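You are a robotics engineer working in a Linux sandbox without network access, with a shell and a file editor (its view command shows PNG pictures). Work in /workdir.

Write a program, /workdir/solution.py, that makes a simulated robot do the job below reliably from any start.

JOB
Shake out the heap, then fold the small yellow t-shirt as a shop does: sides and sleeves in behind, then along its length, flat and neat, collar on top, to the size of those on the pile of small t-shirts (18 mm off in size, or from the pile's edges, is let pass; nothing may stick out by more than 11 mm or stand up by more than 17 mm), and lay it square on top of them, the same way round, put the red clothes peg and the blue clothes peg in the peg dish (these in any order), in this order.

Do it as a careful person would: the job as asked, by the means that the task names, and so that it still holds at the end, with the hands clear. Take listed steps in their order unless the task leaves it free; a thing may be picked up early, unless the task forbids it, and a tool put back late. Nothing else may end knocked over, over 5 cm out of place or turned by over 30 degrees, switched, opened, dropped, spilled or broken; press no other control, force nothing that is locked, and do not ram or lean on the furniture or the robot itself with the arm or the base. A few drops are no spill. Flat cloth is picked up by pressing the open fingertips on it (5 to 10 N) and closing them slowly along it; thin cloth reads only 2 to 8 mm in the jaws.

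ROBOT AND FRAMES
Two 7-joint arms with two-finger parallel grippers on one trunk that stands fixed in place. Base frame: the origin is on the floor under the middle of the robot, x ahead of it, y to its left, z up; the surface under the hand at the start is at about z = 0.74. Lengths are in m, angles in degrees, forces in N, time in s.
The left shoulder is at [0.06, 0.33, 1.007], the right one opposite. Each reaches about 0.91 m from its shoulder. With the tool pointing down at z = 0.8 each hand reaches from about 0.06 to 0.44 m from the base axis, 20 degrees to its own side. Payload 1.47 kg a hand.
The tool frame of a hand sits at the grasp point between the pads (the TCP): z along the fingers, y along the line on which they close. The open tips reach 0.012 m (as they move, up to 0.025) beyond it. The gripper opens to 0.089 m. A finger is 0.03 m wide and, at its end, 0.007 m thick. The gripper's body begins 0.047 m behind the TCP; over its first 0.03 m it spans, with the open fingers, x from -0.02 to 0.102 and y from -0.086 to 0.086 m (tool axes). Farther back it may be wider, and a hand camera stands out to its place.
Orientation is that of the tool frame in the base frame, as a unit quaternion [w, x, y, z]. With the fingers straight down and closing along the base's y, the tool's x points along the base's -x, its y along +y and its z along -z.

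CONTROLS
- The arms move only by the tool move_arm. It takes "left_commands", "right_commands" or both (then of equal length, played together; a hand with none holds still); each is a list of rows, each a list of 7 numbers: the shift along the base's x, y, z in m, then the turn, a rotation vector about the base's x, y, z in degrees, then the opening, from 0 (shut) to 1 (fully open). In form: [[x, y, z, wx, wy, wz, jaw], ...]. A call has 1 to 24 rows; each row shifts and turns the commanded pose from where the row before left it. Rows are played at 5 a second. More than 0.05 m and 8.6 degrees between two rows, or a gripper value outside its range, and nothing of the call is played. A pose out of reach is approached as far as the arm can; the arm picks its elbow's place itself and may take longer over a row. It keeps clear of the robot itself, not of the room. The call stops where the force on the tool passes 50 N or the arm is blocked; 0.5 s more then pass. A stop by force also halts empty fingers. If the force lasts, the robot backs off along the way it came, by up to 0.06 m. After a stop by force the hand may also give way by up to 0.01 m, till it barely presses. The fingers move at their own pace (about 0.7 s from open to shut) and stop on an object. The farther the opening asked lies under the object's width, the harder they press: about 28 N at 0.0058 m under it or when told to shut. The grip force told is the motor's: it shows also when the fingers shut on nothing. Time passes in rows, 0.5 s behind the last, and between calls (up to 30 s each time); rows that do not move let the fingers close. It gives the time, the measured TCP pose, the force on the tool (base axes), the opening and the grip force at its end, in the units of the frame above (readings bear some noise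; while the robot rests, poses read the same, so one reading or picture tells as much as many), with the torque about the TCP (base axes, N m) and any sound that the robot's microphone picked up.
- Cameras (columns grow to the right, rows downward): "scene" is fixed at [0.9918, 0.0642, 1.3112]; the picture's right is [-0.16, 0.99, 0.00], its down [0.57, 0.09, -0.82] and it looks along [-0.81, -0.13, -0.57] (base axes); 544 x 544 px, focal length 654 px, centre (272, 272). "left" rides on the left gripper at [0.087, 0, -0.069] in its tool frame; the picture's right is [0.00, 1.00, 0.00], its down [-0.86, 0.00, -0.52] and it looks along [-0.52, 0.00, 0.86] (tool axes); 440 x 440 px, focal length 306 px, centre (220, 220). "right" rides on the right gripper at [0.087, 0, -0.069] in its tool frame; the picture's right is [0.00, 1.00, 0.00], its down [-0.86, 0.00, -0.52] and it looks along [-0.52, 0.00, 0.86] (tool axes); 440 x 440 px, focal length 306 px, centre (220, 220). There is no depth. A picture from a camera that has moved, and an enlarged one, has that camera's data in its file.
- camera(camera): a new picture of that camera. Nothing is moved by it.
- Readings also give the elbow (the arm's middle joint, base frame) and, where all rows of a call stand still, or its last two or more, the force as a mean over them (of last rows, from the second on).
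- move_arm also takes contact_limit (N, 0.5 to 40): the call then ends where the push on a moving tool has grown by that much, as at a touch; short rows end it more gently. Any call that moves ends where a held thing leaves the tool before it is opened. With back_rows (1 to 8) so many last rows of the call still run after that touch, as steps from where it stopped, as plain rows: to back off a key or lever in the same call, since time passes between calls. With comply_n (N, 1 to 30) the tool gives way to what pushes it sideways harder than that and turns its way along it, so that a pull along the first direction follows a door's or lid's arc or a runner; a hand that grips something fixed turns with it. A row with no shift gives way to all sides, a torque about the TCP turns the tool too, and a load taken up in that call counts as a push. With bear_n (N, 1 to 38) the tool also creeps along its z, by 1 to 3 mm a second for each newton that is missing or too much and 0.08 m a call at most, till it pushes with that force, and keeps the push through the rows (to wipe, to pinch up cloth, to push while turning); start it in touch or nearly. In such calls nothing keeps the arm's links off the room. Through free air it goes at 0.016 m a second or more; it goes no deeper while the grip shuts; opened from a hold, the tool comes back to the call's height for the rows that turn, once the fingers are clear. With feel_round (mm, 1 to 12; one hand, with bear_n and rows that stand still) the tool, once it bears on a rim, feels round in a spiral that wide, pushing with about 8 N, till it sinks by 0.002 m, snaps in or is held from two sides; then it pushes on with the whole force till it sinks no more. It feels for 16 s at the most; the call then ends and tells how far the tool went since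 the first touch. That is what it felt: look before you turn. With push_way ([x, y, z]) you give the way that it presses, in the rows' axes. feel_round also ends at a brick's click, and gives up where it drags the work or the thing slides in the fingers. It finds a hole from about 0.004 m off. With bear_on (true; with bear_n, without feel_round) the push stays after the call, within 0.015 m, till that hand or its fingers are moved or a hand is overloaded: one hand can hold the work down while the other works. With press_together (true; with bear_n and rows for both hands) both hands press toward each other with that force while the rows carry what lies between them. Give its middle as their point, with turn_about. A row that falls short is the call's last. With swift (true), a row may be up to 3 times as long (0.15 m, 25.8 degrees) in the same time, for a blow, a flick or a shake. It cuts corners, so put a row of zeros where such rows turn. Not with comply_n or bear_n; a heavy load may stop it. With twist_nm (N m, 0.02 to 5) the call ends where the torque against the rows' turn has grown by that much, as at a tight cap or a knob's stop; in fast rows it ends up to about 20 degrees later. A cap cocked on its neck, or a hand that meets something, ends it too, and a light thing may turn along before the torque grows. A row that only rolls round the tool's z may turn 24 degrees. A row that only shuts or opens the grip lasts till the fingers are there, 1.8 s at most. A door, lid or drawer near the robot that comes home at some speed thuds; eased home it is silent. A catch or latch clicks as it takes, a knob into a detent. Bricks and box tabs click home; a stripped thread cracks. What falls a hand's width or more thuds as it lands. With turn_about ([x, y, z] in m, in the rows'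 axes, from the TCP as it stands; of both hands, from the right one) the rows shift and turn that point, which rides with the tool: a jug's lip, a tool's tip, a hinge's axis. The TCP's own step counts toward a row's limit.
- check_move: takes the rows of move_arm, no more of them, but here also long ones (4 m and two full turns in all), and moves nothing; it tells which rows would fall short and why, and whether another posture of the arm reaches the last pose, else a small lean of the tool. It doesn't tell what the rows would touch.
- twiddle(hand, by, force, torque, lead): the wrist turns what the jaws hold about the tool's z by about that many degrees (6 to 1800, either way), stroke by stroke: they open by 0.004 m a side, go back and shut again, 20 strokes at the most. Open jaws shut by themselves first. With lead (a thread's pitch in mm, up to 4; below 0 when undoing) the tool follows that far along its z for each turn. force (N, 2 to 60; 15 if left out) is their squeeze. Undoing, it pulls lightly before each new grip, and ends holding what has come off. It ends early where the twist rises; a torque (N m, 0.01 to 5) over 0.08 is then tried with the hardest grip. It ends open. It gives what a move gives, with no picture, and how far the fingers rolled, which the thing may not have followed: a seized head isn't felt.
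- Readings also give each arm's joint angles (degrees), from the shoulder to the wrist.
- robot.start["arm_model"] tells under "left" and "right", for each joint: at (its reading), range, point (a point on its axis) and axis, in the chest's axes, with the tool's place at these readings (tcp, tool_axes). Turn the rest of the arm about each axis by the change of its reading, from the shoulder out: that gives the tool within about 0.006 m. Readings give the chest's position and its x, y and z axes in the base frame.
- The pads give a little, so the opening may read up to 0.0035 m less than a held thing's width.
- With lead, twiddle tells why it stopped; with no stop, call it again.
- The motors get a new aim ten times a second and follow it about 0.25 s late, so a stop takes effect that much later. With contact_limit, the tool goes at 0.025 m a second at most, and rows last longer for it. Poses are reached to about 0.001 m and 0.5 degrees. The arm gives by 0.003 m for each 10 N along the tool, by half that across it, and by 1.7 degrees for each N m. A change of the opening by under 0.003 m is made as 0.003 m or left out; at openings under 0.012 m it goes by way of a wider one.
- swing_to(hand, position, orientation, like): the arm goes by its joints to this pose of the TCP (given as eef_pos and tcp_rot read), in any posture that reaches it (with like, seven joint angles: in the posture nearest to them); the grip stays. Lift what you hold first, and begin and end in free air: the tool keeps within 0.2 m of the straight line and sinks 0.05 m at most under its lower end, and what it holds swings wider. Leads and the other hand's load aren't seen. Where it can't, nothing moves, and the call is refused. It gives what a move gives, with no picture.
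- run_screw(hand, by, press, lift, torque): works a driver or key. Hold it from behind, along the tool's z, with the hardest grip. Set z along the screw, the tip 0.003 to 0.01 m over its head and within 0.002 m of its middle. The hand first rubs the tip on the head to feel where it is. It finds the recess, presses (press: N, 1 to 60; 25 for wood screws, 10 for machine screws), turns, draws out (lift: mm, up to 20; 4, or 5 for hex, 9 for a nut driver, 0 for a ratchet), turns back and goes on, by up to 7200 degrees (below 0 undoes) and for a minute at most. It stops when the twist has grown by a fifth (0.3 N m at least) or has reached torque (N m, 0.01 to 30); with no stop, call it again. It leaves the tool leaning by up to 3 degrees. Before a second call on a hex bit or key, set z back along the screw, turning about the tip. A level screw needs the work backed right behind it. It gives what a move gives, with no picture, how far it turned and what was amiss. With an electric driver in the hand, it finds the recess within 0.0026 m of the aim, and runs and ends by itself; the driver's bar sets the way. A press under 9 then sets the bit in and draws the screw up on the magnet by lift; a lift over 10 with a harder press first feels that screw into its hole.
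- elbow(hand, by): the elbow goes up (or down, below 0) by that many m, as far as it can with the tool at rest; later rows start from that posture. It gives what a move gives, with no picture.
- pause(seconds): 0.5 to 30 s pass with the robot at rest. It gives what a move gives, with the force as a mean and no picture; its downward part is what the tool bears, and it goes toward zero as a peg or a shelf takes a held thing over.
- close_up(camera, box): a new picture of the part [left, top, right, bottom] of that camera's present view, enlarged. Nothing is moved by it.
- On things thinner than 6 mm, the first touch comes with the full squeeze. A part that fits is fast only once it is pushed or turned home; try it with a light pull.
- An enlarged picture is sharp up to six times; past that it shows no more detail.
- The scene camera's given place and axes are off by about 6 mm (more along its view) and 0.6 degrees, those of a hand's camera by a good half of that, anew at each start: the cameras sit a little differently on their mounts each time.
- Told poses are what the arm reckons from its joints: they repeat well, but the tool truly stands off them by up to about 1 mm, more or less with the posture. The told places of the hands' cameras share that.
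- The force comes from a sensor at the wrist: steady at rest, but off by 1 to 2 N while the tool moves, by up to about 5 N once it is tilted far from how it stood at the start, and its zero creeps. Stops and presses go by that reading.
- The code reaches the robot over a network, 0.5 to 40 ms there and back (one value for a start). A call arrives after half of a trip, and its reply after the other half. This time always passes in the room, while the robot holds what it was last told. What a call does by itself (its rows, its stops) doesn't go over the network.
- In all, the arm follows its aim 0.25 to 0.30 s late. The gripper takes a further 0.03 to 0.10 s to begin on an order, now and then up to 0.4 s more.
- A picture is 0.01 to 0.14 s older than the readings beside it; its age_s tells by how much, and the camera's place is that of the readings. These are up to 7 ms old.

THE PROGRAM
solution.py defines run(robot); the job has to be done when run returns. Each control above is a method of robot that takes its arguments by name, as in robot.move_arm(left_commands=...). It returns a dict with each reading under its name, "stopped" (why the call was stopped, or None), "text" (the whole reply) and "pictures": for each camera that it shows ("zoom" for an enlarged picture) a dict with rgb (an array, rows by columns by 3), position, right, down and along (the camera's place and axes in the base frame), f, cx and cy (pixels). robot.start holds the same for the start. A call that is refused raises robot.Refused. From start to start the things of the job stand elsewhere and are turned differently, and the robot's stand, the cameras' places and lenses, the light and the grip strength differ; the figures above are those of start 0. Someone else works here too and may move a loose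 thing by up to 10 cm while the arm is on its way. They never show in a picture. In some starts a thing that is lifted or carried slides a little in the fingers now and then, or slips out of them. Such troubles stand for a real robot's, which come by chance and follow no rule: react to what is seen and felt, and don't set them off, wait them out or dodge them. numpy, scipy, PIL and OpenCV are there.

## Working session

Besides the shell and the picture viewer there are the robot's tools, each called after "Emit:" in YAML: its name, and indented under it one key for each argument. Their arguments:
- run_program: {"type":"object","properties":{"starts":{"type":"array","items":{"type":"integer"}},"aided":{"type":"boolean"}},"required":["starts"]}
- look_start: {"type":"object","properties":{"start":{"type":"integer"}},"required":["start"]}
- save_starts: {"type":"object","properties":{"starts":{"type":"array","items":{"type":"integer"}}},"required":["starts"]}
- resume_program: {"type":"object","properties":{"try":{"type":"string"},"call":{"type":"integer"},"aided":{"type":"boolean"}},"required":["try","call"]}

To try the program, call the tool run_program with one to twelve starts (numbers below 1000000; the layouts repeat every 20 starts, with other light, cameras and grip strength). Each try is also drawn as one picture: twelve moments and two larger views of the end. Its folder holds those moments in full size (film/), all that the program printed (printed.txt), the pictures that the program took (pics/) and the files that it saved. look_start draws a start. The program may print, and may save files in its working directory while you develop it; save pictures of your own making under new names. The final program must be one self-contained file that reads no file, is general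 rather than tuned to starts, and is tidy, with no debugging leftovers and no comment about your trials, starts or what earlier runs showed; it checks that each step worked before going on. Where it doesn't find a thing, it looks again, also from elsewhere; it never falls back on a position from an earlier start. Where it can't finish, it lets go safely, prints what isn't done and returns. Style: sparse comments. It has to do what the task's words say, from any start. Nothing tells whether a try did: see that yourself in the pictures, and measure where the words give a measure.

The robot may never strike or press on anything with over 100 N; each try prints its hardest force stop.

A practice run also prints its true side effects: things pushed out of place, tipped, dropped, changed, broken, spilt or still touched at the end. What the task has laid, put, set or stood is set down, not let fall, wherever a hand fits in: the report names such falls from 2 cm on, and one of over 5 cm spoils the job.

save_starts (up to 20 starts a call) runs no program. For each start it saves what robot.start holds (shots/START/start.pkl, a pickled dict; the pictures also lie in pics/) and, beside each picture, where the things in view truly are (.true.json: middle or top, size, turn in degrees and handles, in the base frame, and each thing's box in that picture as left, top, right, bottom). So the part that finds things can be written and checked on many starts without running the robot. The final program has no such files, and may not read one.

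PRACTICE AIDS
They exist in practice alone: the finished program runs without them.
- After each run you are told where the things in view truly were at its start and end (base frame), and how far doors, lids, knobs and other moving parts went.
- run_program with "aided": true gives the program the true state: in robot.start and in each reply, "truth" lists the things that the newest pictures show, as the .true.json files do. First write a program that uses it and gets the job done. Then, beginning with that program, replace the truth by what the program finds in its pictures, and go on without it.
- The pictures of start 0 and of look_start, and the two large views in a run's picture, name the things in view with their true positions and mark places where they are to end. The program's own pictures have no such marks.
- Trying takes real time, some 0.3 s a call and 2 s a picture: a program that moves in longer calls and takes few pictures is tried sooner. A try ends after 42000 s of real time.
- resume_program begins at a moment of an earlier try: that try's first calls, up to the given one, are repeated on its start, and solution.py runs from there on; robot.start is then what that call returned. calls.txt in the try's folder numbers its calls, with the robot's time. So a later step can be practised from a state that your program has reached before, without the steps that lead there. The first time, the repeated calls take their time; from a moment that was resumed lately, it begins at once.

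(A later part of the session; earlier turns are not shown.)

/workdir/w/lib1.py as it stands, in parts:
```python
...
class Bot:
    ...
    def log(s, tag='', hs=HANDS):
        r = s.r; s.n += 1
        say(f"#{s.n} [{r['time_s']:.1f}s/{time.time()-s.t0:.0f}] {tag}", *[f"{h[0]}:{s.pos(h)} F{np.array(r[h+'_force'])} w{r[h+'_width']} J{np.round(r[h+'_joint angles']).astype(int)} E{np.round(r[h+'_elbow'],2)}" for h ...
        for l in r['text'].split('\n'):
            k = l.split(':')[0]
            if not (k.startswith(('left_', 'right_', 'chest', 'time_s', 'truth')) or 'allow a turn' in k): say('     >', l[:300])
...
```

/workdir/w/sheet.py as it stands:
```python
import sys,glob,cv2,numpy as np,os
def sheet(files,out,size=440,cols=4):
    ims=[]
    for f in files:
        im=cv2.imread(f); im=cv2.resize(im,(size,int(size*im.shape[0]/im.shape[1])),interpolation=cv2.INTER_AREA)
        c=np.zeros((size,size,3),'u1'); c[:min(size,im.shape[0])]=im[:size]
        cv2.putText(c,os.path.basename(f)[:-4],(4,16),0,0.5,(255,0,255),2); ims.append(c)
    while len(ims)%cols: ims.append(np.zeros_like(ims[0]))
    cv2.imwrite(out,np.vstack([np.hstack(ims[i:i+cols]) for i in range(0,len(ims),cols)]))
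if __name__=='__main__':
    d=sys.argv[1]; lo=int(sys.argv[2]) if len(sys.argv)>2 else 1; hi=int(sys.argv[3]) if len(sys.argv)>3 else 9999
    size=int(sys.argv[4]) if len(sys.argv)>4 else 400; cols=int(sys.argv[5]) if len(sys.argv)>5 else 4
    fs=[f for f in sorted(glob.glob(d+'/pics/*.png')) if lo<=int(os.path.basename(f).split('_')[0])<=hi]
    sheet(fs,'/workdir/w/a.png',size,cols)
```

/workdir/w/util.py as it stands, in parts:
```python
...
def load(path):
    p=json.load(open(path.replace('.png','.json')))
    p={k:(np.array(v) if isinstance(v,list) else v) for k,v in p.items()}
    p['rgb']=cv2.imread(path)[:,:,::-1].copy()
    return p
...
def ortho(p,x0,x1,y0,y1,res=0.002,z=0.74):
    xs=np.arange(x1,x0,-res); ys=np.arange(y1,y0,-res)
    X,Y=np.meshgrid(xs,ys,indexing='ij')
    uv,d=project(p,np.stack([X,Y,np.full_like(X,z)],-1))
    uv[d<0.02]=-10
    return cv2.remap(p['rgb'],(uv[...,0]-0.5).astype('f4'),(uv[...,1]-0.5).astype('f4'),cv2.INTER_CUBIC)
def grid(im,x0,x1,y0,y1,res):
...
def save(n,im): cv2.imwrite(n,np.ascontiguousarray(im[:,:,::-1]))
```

Emit:
run_program:
  starts: [0,1,10,4,14,8]
  aided: true

```text
start 0: the program ran to its end; ended at 52 s after 32 calls; force stops 0; side effects: none; picture: runs/005_start0/film.png
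truly, at the start (base frame, m): small yellow t-shirt middle [0.487, -0.196, 0.776], its own corners (two of the hem, then the upper outer ends) [[0.404, -0.187, 0.742], [0.495, -0.17, 0.742], [0.505, -0.297, 0.741], [0.43, -0.122, 0.741]], the middle of its top edge [0.583, -0.26, 0.742], 17% lying open; red clothes peg middle [0.326, 0.133, 0.745], turned -81.0 degrees; peg dish top [0.506, 0.143, 0.744], turned -83.0 degrees; blue clothes peg middle [0.399, 0.149, 0.745], turned -88.0 degrees; peg dish middle [0.506, 0.143, 0.754], turned -83.0 degrees; small linen hamper middle [0.757, 0.176, 0.785], turned -62.0 degrees
truly, at the end (base frame, m): small yellow t-shirt middle [0.531, -0.162, 0.748], its own corners (two of the hem, then the upper outer ends) [[0.415, 0.087, 0.742], [0.445, -0.182, 0.758], [0.769, -0.275, 0.742], [0.377, -0.174, 0.741]], the middle of its top edge [0.548, -0.359, 0.742], 55% lying open; red clothes peg middle [0.326, 0.133, 0.745], turned -81.0 degrees; peg dish top [0.506, 0.143, 0.744], turned -83.0 degrees; blue clothes peg middle [0.399, 0.149, 0.745], turned -88.0 degrees; peg dish middle [0.506, 0.143, 0.754], turned -83.0 degrees

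start 1: the program ran to its end; ended at 51 s after 33 calls; force stops 0; side effects: none; picture: runs/005_start1/film.png
truly, at the start (base frame, m): small yellow t-shirt middle [0.543, -0.314, 0.776], its own corners (two of the hem, then the upper outer ends) [[0.626, -0.323, 0.742], [0.534, -0.34, 0.742], [0.525, -0.213, 0.741], [0.6, -0.388, 0.741]], the middle of its top edge [0.447, -0.251, 0.742], 17% lying open; red clothes peg middle [0.386, 0.056, 0.745], turned -100.0 degrees; peg dish top [0.534, 0.08, 0.744], turned 175.0 degrees; blue clothes peg middle [0.436, 0.038, 0.745], turned -97.0 degrees; peg dish middle [0.534, 0.08, 0.754], turned 175.0 degrees
truly, at the end (base frame, m): small yellow t-shirt middle [0.621, -0.3, 0.748], its own corners (two of the hem, then the upper outer ends) [[0.474, -0.085, 0.742], [0.529, -0.338, 0.774], [0.875, -0.399, 0.742], [0.455, -0.287, 0.741]], the middle of its top edge [0.627, -0.486, 0.742], 54% lying open; red clothes peg middle [0.386, 0.056, 0.745], turned -100.0 degrees; peg dish top [0.534, 0.08, 0.744], turned 175.0 degrees; blue clothes peg middle [0.436, 0.038, 0.745], turned -97.0 degrees; peg dish middle [0.534, 0.08, 0.754], turned 175.0 degrees

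start 10: the program ran to its end; ended at 54 s after 35 calls; force stops 0; side effects: none; picture: runs/005_start10/film.png
truly, at the start (base frame, m): small yellow t-shirt middle [0.543, -0.214, 0.776], its own corners (two of the hem, then the upper outer ends) [[0.626, -0.223, 0.742], [0.535, -0.24, 0.742], [0.525, -0.113, 0.741], [0.6, -0.288, 0.741]], the middle of its top edge [0.447, -0.15, 0.742], 17% lying open; red clothes peg middle [0.36, 0.113, 0.745], turned -95.0 degrees; peg dish top [0.534, 0.117, 0.744], turned -103.0 degrees; blue clothes peg middle [0.426, 0.128, 0.745], turned -95.0 degrees; peg dish middle [0.534, 0.117, 0.754], turned -103.0 degrees
truly, at the end (base frame, m): small yellow t-shirt middle [0.627, -0.226, 0.747], its own corners (two of the hem, then the upper outer ends) [[0.495, 0.032, 0.761], [0.538, -0.247, 0.767], [0.861, -0.353, 0.753], [0.45, -0.216, 0.741]], the middle of its top edge [0.619, -0.416, 0.743], 58% lying open; red clothes peg middle [0.36, 0.113, 0.745], turned -95.0 degrees; peg dish top [0.534, 0.117, 0.744], turned -103.0 degrees; blue clothes peg middle [0.426, 0.128, 0.745], turned -95.0 degrees; peg dish middle [0.534, 0.117, 0.754], turned -103.0 degrees

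start 4: the program ran to its end; ended at 59 s after 32 calls; force stops 0; side effects: none; picture: runs/005_start4/film.png
truly, at the start (base frame, m): small yellow t-shirt middle [0.593, -0.264, 0.776], its own corners (two of the hem, then the upper outer ends) [[0.676, -0.273, 0.742], [0.584, -0.29, 0.742], [0.575, -0.163, 0.741], [0.65, -0.338, 0.741]], the middle of its top edge [0.497, -0.201, 0.742], 17% lying open; red clothes peg middle [0.426, 0.084, 0.745], turned -69.0 degrees; peg dish top [0.619, 0.113, 0.744], turned -81.0 degrees; blue clothes peg middle [0.481, 0.094, 0.745], turned -82.0 degrees; small folded green t-shirt middle [0.606, -0.613, 0.771], turned -79.0 degrees; peg dish middle [0.619, 0.113, 0.754], turned -81.0 degrees; small folded blue t-shirt middle [0.608, -0.614, 0.75], turned -81.0 degrees
truly, at the end (base frame, m): small yellow t-shirt middle [0.651, -0.207, 0.75], its own corners (two of the hem, then the upper outer ends) [[0.5, -0.065, 0.742], [0.565, -0.248, 0.754], [0.861, -0.371, 0.774], [0.497, -0.204, 0.741]], the middle of its top edge [0.682, -0.385, 0.742], 46% lying open; red clothes peg middle [0.426, 0.084, 0.745], turned -69.0 degrees; peg dish top [0.619, 0.113, 0.744], turned -81.0 degrees; blue clothes peg middle [0.481, 0.094, 0.745], turned -82.0 degrees; peg dish middle [0.619, 0.113, 0.754], turned -81.0 degrees

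start 14: the program ran to its end; ended at 49 s after 32 calls; force stops 0; side effects: none; picture: runs/005_start14/film.png
truly, at the start (base frame, m): small yellow t-shirt middle [0.493, -0.214, 0.776], its own corners (two of the hem, then the upper outer ends) [[0.576, -0.223, 0.742], [0.484, -0.24, 0.742], [0.475, -0.113, 0.741], [0.55, -0.288, 0.741]], the middle of its top edge [0.397, -0.151, 0.742], 17% lying open; red clothes peg middle [0.326, 0.117, 0.745], turned -76.0 degrees; peg dish top [0.461, 0.207, 0.744], turned 91.0 degrees; blue clothes peg middle [0.373, 0.154, 0.745], turned -88.0 degrees; peg dish middle [0.461, 0.207, 0.754], turned 91.0 degrees; small linen hamper middle [0.745, 0.188, 0.785], turned -117.0 degrees
truly, at the end (base frame, m): small yellow t-shirt middle [0.62, -0.159, 0.757], its own corners (two of the hem, then the upper outer ends) [[0.475, -0.025, 0.742], [0.529, -0.095, 0.742], [0.701, -0.308, 0.741], [0.533, -0.247, 0.741]], the middle of its top edge [0.777, -0.283, 0.749], 32% lying open; red clothes peg middle [0.326, 0.117, 0.745], turned -76.0 degrees; peg dish top [0.461, 0.207, 0.744], turned 91.0 degrees; blue clothes peg middle [0.373, 0.154, 0.745], turned -88.0 degrees; peg dish middle [0.461, 0.207, 0.754], turned 91.0 degrees

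start 8: the program ran to its end; ended at 52 s after 32 calls; force stops 0; side effects: none; picture: runs/005_start8/film.png
truly, at the start (base frame, m): small yellow t-shirt middle [0.493, -0.264, 0.776], its own corners (two of the hem, then the upper outer ends) [[0.576, -0.273, 0.742], [0.485, -0.29, 0.742], [0.475, -0.163, 0.741], [0.55, -0.338, 0.741]], the middle of its top edge [0.397, -0.2, 0.742], 17% lying open; red clothes peg middle [0.339, 0.095, 0.745], turned -96.0 degrees; peg dish top [0.492, 0.05, 0.744], turned -77.0 degrees; blue clothes peg middle [0.384, 0.1, 0.745], turned -92.0 degrees; peg dish middle [0.492, 0.05, 0.754], turned -77.0 degrees; small linen hamper middle [0.729, 0.145, 0.785], turned -100.0 degrees
truly, at the end (base frame, m): small yellow t-shirt middle [0.581, -0.219, 0.755], its own corners (two of the hem, then the upper outer ends) [[0.385, -0.089, 0.743], [0.511, -0.025, 0.742], [0.59, -0.405, 0.746], [0.543, -0.205, 0.741]], the middle of its top edge [0.753, -0.34, 0.755], 36% lying open; red clothes peg middle [0.339, 0.095, 0.745], turned -96.0 degrees; peg dish top [0.492, 0.05, 0.744], turned -77.0 degrees; blue clothes peg middle [0.384, 0.1, 0.745], turned -92.0 degrees; peg dish middle [0.492, 0.05, 0.754], turned -77.0 degrees
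```

```bash
cd /workdir; ls runs/005_start0; cut -c1-260 runs/005_start0/log.txt; python3 w/sheet.py runs/005_start0 1 99 380 5
```

```text
calls.txt
film
film.png
log.txt
pics
printed.txt
solution.py
S 0
#1 [4.1s/13] swing r:[ 0.387 -0.216  1.25 ] F[ 0.1 -0.2  0.1] w0.0888 J[ 31 -43   0 119 -18  73  31] E[-0.08 -0.41  1.26] 
#2 [7.3s/25] swing l:[0.437 0.12  1.15 ] F[0.8 0.  0.5] w0.0888 J[ -9 -40  27 131  30  53 -24] E[-0.09  0.28  1.26] 
#3 look right
   truth {'centre': [0.487, -0.196, 0.776], 'top_z': 0.872, 'own_corners': [[0.404, -0.187, 0.742], [0.495, -0.17, 0.742], [0.505, -0.297, 0.741], [0.43, -0.122, 0.741]], 'lies_open': 0.17, 'neck': [0.583, -0.26, 0.742]}
#4 look left
   truth {'centre': [0.487, -0.196, 0.776], 'top_z': 0.872, 'own_corners': [[0.404, -0.187, 0.742], [0.495, -0.17, 0.742], [0.505, -0.297, 0.741], [0.43, -0.122, 0.741]], 'lies_open': 0.17, 'neck': [0.583, -0.26, 0.742]}
#5 [9.7s/36] over r:[ 0.519 -0.29   0.868] F[-0.1 -0.1  0. ] w0.0496 J[ 11   6  -6 127   1  47  76] E[ 0.14 -0.32  1.29] 
#6 [11.7s/102] down r:[ 0.519 -0.292  0.766] F[-0.4  0.3  0.8] w0.0496 J[ 11  19  -6 131   3  31  75] E[ 0.2  -0.31  1.27] 
#7 [14.8s/256] grip r:[ 0.521 -0.291  0.767] F[-0.1  0.6  6.6] w0.0053 J[ 10  19  -6 130   4  31  74] E[ 0.2  -0.31  1.27] 
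#8 look scene
   truth {'centre': [0.488, -0.198, 0.774], 'top_z': 0.865, 'own_corners': [[0.404, -0.187, 0.742], [0.496, -0.171, 0.742], [0.52, -0.29, 0.74], [0.43, -0.122, 0.741]], 'lies_open': 0.17, 'neck': [0.583, -0.26, 0.742]}
#9 [16.0s/308] lift r:[ 0.518 -0.292  0.863] F[-0.6 -0.2  0.2] w0.0053 J[ 11   6  -7 128   1  46  76] E[ 0.14 -0.32  1.29] 
#10 [17.9s/392] lift r:[ 0.458 -0.215  1.419] F[-0.3 -0.3 -0.3] w0.0053 J[ 26 -14  -6  66  -4  91   2] E[ 0.04 -0.34  1.3 ] 
#11 [20.7s/513] shake r:[ 0.458 -0.216  1.42 ] F[-0.1 -0.4 -0.4] w0.0053 J[ 27 -14  -8  66  -4  91   2] E[ 0.05 -0.34  1.3 ] 
#12 look left
   truth {'centre': [0.452, -0.214, 1.134], 'top_z': 1.423, 'own_corners': [[0.421, -0.146, 0.896], [0.416, -0.22, 1.063], [0.474, -0.212, 1.397], [0.453, -0.234, 0.915]], 'lies_open': 0.09, 'neck': [0.378, -0.282, 1.157]}
#13 look scene
   truth {'centre': [0.453, -0.215, 1.135], 'top_z': 1.423, 'own_corners': [[0.427, -0.146, 0.896], [0.417, -0.22, 1.063], [0.474, -0.212, 1.397], [0.454, -0.235, 0.916]], 'lies_open': 0.09, 'neck': [0.382, -0.282, 1.157]}
hang 0.5239999999999999 0
#14 [24.6s/672] tail r:[ 0.588 -0.302  0.933] F[-0.3  0.   0.3] w0.0053 J[ 15  13 -13 106   3  61  -3] E[ 0.18 -0.31  1.28] 
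#15 look left
   truth {'centre': [0.441, -0.165, 0.783], 'top_z': 0.936, 'own_corners': [[0.396, 0.011, 0.742], [0.383, -0.108, 0.782], [0.588, -0.303, 0.905], [0.272, -0.05, 0.741]], 'lies_open': 0.3, 'neck': [0.447, -0.253, 0.741]}
#16 look scene
   truth {'centre': [0.441, -0.165, 0.783], 'top_z': 0.936, 'own_corners': [[0.396, 0.011, 0.742], [0.383, -0.108, 0.783], [0.588, -0.303, 0.905], [0.272, -0.05, 0.741]], 'lies_open': 0.3, 'neck': [0.447, -0.253, 0.741]}
#17 [26.8s/778] over l:[ 0.404 -0.002  0.867] F[0.2 0.1 0.1] w0.0496 J[ -6  14  51 123 -15  49  -4] E[0.17 0.3  1.28] 
#18 [27.9s/836] down l:[ 0.403 -0.001  0.77 ] F[-0.1 -0.2  5. ] w0.0501 J[  3  27  41 126 -29  37   6] E[0.23 0.29 1.25] 
#19 [35.3s/1152] grip l:[ 0.404 -0.003  0.773] F[-0.5 -0.8  7.3] w0.0064 J[  3  27  41 125 -29  37   6] E[0.23 0.29 1.25] 
#20 look left
   truth {'centre': [0.443, -0.164, 0.781], 'top_z': 0.936, 'own_corners': [[0.406, 0.015, 0.741], [0.383, -0.108, 0.78], [0.588, -0.303, 0.905], [0.272, -0.05, 0.741]], 'lies_open': 0.31, 'neck': [0.447, -0.253, 0.741]}
#21 [37.2s/1224] lift l:[ 0.404 -0.002  0.869] F[ 0.2  0.  -0.1] w0.0053 J[ -5  14  50 123 -14  49  -4] E[0.16 0.3  1.28] 
#22 [39.4s/1294] both l:[ 0.317 -0.105  1.2  ] F[ 2.3 -1.6 -0.5] w0.0053 J[ 20  20  57  60 -18 108  11] E[0.17 0.24 1.27] r:[ 0.637 -0.426  1.2  ] F[-2.2  1.6 -0.4] w0.0053 J[  4  16 -18  63   6  87  -3] E[ 0.19 -0.34  1.27] 
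#23 [40.1s/1319] stretch l:[ 0.311 -0.101  1.2  ] F[ 3.2 -3.  -0.5] w0.0053 J[ 18  18  58  63 -16 107  10] E[0.16 0.25 1.28] r:[ 0.643 -0.431  1.2  ] F[-3.7  3.2 -0.3] w0.0053 J[  3  18 -18  61   7  88  -4] E[ 0.2  -0.34  1.27] 
#24 look scene
   truth {'centre': [0.462, -0.259, 1.081], 'top_z': 1.202, 'own_corners': [[0.317, -0.082, 1.176], [0.407, -0.236, 1.02], [0.65, -0.433, 1.173], [0.38, -0.171, 0.857]], 'lies_open': 0.12, 'neck': [0.557, -0.368, 0.948]}
#25 look left
   truth {'centre': [0.462, -0.26, 1.081], 'top_z': 1.202, 'own_corners': [[0.317, -0.082, 1.176], [0.405, -0.237, 1.021], [0.65, -0.433, 1.173], [0.38, -0.172, 0.857]], 'lies_open': 0.12, 'neck': [0.556, -0.369, 0.948]}
#26 [42.8s/1412] lay l:[0.426 0.034 0.802] F[ 2.3 -3.  -0.2] w0.0053 J[ -4  21  43 127 -23  39  16] E[0.2  0.3  1.27] r:[ 0.759 -0.294  0.801] F[-2.2  1.9  1.7] w0.0053 J[ 10  56 -11  62  10  60  -4] E[ 0.33 -0.3   1.13] 
#27 [44.1s/1443] grip l:[0.426 0.038 0.8  ] F[0.2 0.1 0. ] w0.0532 J[ -4  21  43 128 -23  39  16] E[0.2  0.3  1.27] r:[ 0.759 -0.296  0.8  ] F[-0.4 -0.1  0.3] w0.0535 J[  9  55 -11  63  11  59  -5] E[ 0.33 -0.3   1.13] 
#28 [46.9s/1472] up l:[0.437 0.12  1.15 ] F[0.7 0.  0. ] w0.0888 J[ -7 -39  26 131  28  53 -22] E[-0.08  0.29  1.27] r:[ 0.388 -0.215  1.25 ] F[-0.2 -0.4  0.2] w0.0888 J[ 23 -43   4 119 -13  72  27] E[-0.09 -0.39  1.26] 
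#29 look right
   truth {'centre': [0.531, -0.162, 0.748], 'top_z': 0.771, 'own_corners': [[0.415, 0.087, 0.742], [0.445, -0.182, 0.758], [0.769, -0.275, 0.742], [0.377, -0.174, 0.741]], 'lies_open': 0.55, 'neck': [0.548, -0.359, 0.742]}
#30 look scene
   truth {'centre': [0.531, -0.162, 0.748], 'top_z': 0.771, 'own_corners': [[0.415, 0.087, 0.742], [0.445, -0.182, 0.758], [0.769, -0.275, 0.742], [0.377, -0.174, 0.741]], 'lies_open': 0.55, 'neck': [0.548, -0.359, 0.742]}
#31 [49.5s/1480] pause l:[0.437 0.12  1.15 ] F[0.8 0.1 0.1] w0.0888 J[ -7 -39  26 131  28  53 -22] E[-0.08  0.29  1.27] r:[ 0.388 -0.215  1.25 ] F[-0.1 -0.3  0.2] w0.0888 J[ 23 -43   4 119 -13  72  27] E[-0.09 -0.39  1.26] 
#32 [52.1s/1486] pause l:[0.437 0.12  1.15 ] F[0.6 0.1 0.1] w0.0888 J[ -7 -39  26 131  28  53 -22] E[-0.08  0.29  1.27] r:[ 0.388 -0.215  1.25 ] F[-0.2 -0.2  0.2] w0.0888 J[ 23 -43   4 119 -13  72  27] E[-0.09 -0.39  1.26] 
```

View /workdir/w/a.png

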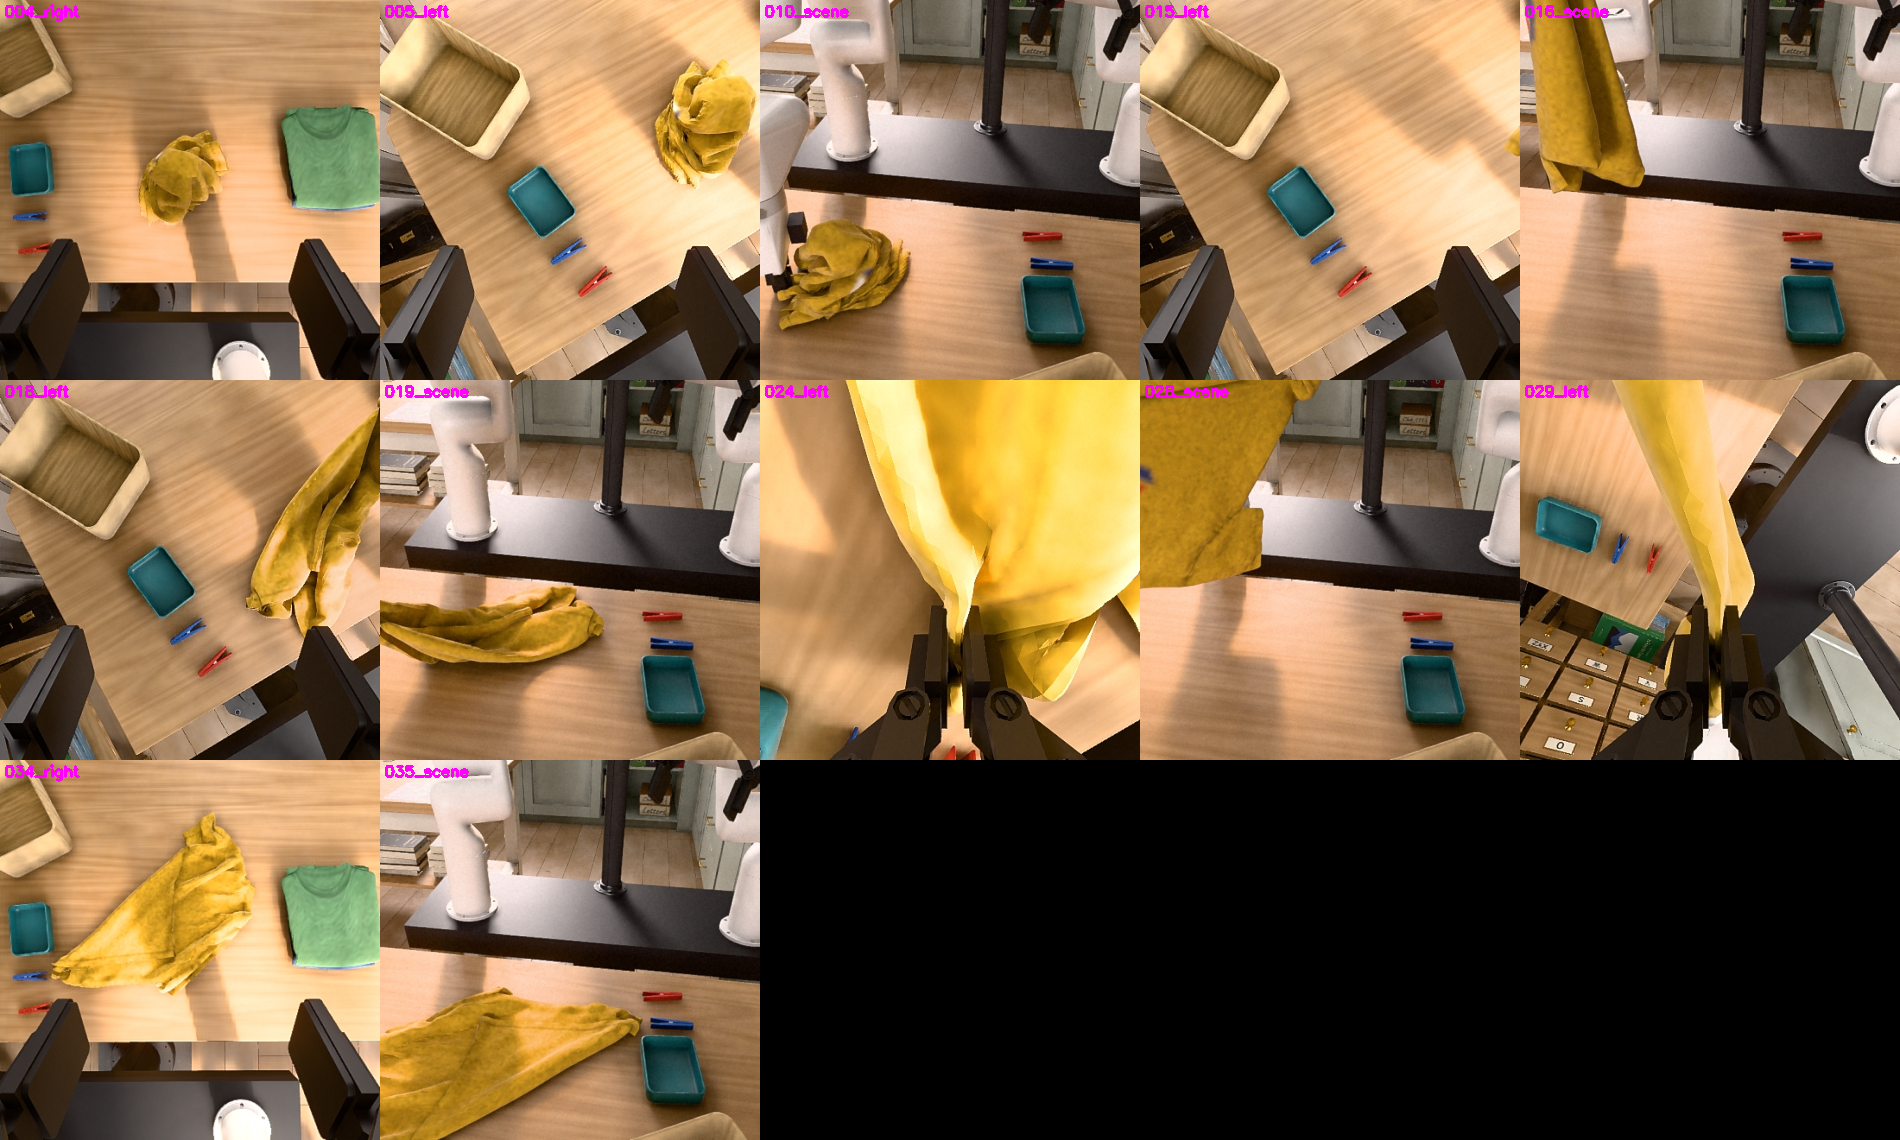

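```bash
cd /workdir; cat > w/ends.py <<'EOF'
import sys; sys.path.insert(0,'/workdir/w')
from util import *
import re
run=sys.argv[1]; out=[]
for d in sorted(glob.glob(f'/workdir/runs/{run}_start*'),key=lambda s:int(s.split('start')[1])):
    p=load(sorted(glob.glob(d+'/pics/*_right.png'))[-1])
    L=[l for l in open(d+'/log.txt') if 'truth {' in l]
    t=eval(L[-1].split('truth ')[1]); c=t['centre']
    box=(c[0]-0.33,c[0]+0.33,c[1]-0.33,c[1]+0.33); res=0.0011
    im=grid(ortho(p,*box,res),*box,res)
    for n,q in zip(['H1','H2','S1','S2','N'],t['own_corners']+[t['neck']]):
        uv=(int((box[3]-q[1])/res),int((box[1]-q[0])/res)); cv2.circle(im,uv,3,(255,0,255),-1); cv2.putText(im,n,(uv[0]+4,uv[1]),0,0.5,(255,0,255),1)
    cv2.putText(im,d.split('_')[-1]+' %.2f'%t['lies_open'],(40,40),0,0.7,(255,0,0),2)
    out.append(im[:598,:598])
while len(out)%3: out.append(out[0]*0)
save('/workdir/w/a.png',np.vstack([np.hstack(out[i:i+3]) for i in range(0,len(out),3)]))
EOF
python3 w/ends.py 005; for s in 1 10 4 14 8; do echo == $s; grep -E "hang|down|grip|stretch|both|>" runs/005_start$s/log.txt | sed -E 's/ J\[[^]]*\] E\[[^]]*\]//g' | cut -c1-170; done
```

```text
== 1
#6 [9.9s/72] down r:[ 0.512 -0.22   0.768] F[ 0.2 -0.2  1.8] w0.0505 
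#7 [13.0s/248] grip r:[ 0.513 -0.22   0.768] F[-0.7 -0.5  7.9] w0.0049 
hang 0.5229999999999999 0
#18 [26.5s/775] down l:[ 0.345 -0.175  0.767] F[0.1 0.4 3.5] w0.0505 
#19 [33.9s/1067] grip l:[ 0.346 -0.177  0.769] F[0.6 0.5 6.8] w0.0064 
#22 [37.9s/1193] both l:[ 0.374 -0.225  1.2  ] F[ 1.1 -0.7 -0.2] w0.0061 r:[ 0.694 -0.543  1.201] F[-0.6  0.7 -0.5] w0.0049 
#23 [38.6s/1214] stretch l:[ 0.368 -0.218  1.2  ] F[ 1.4 -1.2  0.3] w0.0061 r:[ 0.698 -0.549  1.2  ] F[-1.4  1.4 -0.5] w0.0049 
#24 [39.3s/1236] stretch l:[ 0.362 -0.213  1.199] F[ 2.  -2.1 -0.3] w0.0061 r:[ 0.704 -0.555  1.2  ] F[-2.3  2.2 -0.3] w0.0049 
#28 [43.2s/1354] grip l:[ 0.477 -0.074  0.801] F[0.1 0.2 0.1] w0.0531 r:[ 0.82  -0.417  0.8  ] F[-0.1  0.2  0.1] w0.0531 
== 10
#6 [10.4s/63] down r:[ 0.512 -0.119  0.768] F[ 0.2 -0.2  0.2] w0.0495 
#7 [18.4s/464] grip r:[ 0.513 -0.119  0.767] F[-1.7 -0.5  7. ] w0.0062 
hang 0.5219999999999999 0
#18 [31.6s/983] down l:[0.434 0.015 0.766] F[0.1 0.  0.6] w0.0495 
#19 [35.0s/1104] grip l:[0.435 0.013 0.767] F[-1.7 -0.3  7.7] w0.0047 
#22 [38.5s/1221] both l:[ 0.373 -0.125  1.2  ] F[-0.1 -0.5 -0.5] w0.0043 r:[ 0.693 -0.444  1.201] F[-0.9  0.5  0. ] w0.0059 
#23 [40.1s/1266] stretch l:[ 0.368 -0.119  1.2  ] F[ 0.6 -0.2 -0.3] w0.0043 r:[ 0.699 -0.45   1.198] F[-0.4  0.7  0.2] w0.0059 
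#24 [40.9s/1292] stretch l:[ 0.362 -0.114  1.2  ] F[ 0.2 -1.  -0.3] w0.0043 r:[ 0.703 -0.455  1.2  ] F[-0.9  0.7  0.1] w0.0059 
#25 [41.7s/1315] stretch l:[ 0.359 -0.108  1.201] F[ 1.3 -1.2 -0.3] w0.0043 r:[ 0.709 -0.459  1.2  ] F[-0.8  1.5  0. ] w0.0059 
#26 [42.4s/1338] stretch l:[ 0.351 -0.103  1.2  ] F[ 2.2 -1.9 -0.3] w0.0043 r:[ 0.714 -0.464  1.201] F[-2.   2.2  0.2] w0.0059 
#30 [46.5s/1448] grip l:[0.468 0.034 0.801] F[ 0.2  0.2 -0.1] w0.0534 r:[ 0.831 -0.328  0.799] F[-0.3  0.1  0.2] w0.053 
== 4
#6 [10.6s/74] down r:[ 0.562 -0.169  0.768] F[0.7 0.  2.3] w0.0497 
#7 [17.8s/461] grip r:[ 0.563 -0.17   0.769] F[ 0.6 -1.3  6.5] w0.0065 
hang 0.5279999999999999 0
#18 [33.7s/1030] down l:[ 0.404 -0.169  0.77 ] F[0.  0.7 5.9] w0.0504 
#19 [41.0s/1299] grip l:[ 0.404 -0.169  0.772] F[0.  0.2 7.1] w0.0065 
#22 [45.4s/1448] both l:[ 0.423 -0.173  1.201] F[ 4.1 -3.9 -0.9] w0.0047 r:[ 0.744 -0.494  1.201] F[-3.3  4.  -0.4] w0.005 
#23 [46.2s/1472] stretch l:[ 0.416 -0.168  1.202] F[ 6.2 -6.2 -0.1] w0.0047 r:[ 0.75  -0.499  1.202] F[-5.5  6.3  0. ] w0.005 
#27 [50.9s/1601] grip l:[ 0.529 -0.028  0.798] F[ 0.1 -0.2  0.3] w0.0533 r:[ 0.867 -0.367  0.798] F[ 0.1  0.1 -0.1] w0.0536 
== 14
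#6 [10.0s/64] down r:[ 0.397 -0.15   0.767] F[ 0.   0.2 -0.1] w0.0496 
#7 [12.9s/195] grip r:[ 0.399 -0.149  0.766] F[-1.4 -0.5  7.5] w0.0048 
hang 0.45099999999999996 0
#18 [26.6s/789] down l:[ 0.472 -0.089  0.77 ] F[-1.   0.8  6.4] w0.0508 
#19 [30.1s/968] grip l:[ 0.472 -0.089  0.773] F[ 0.4 -0.6  7. ] w0.0096 
#22 [34.6s/1173] both l:[ 0.354 -0.15   1.202] F[ 13.4 -10.7  -0.1] w0.0092 r:[ 0.614 -0.411  1.2  ] F[-13.7  11.3  -1.8] w0.0053 
#23 [35.3s/1217] stretch l:[ 0.348 -0.145  1.201] F[ 22.1 -18.1   0.5] w0.0092 r:[ 0.621 -0.419  1.201] F[-22.5  19.1  -1.2] w0.0056 
#27 [41.0s/1463] grip l:[ 0.448 -0.004  0.797] F[ 0.2 -0.4 -0.1] w0.0536 r:[ 0.744 -0.298  0.799] F[-0.1  0.  -0.1] w0.0532 
== 8
#6 [9.7s/64] down r:[ 0.399 -0.2    0.769] F[-0.8 -0.9  5.4] w0.0509 
#7 [17.5s/481] grip r:[ 0.4   -0.199  0.77 ] F[ 0.5 -0.5  6.6] w0.0048 
hang 0.4879999999999999 0
#18 [32.0s/1035] down l:[ 0.407 -0.184  0.77 ] F[-0.7  1.2  6.7] w0.0506 
#19 [35.4s/1173] grip l:[ 0.408 -0.185  0.772] F[ 0.9 -1.   6.9] w0.0035 
#22 [39.1s/1316] both l:[ 0.335 -0.187  1.2  ] F[ 3.1 -2.8 -0.2] w0.0032 r:[ 0.629 -0.481  1.201] F[-2.6  2.6 -0.9] w0.0029 
#23 [39.9s/1339] stretch l:[ 0.331 -0.181  1.2  ] F[ 5.1 -4.6 -0.3] w0.0032 r:[ 0.636 -0.486  1.201] F[-4.6  4.6 -0.5] w0.0029 
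#27 [44.5s/1468] grip l:[ 0.445 -0.042  0.8  ] F[0.2 0.2 0.2] w0.0531 r:[ 0.754 -0.351  0.799] F[0.1 0.3 0.1] w0.0531 
```

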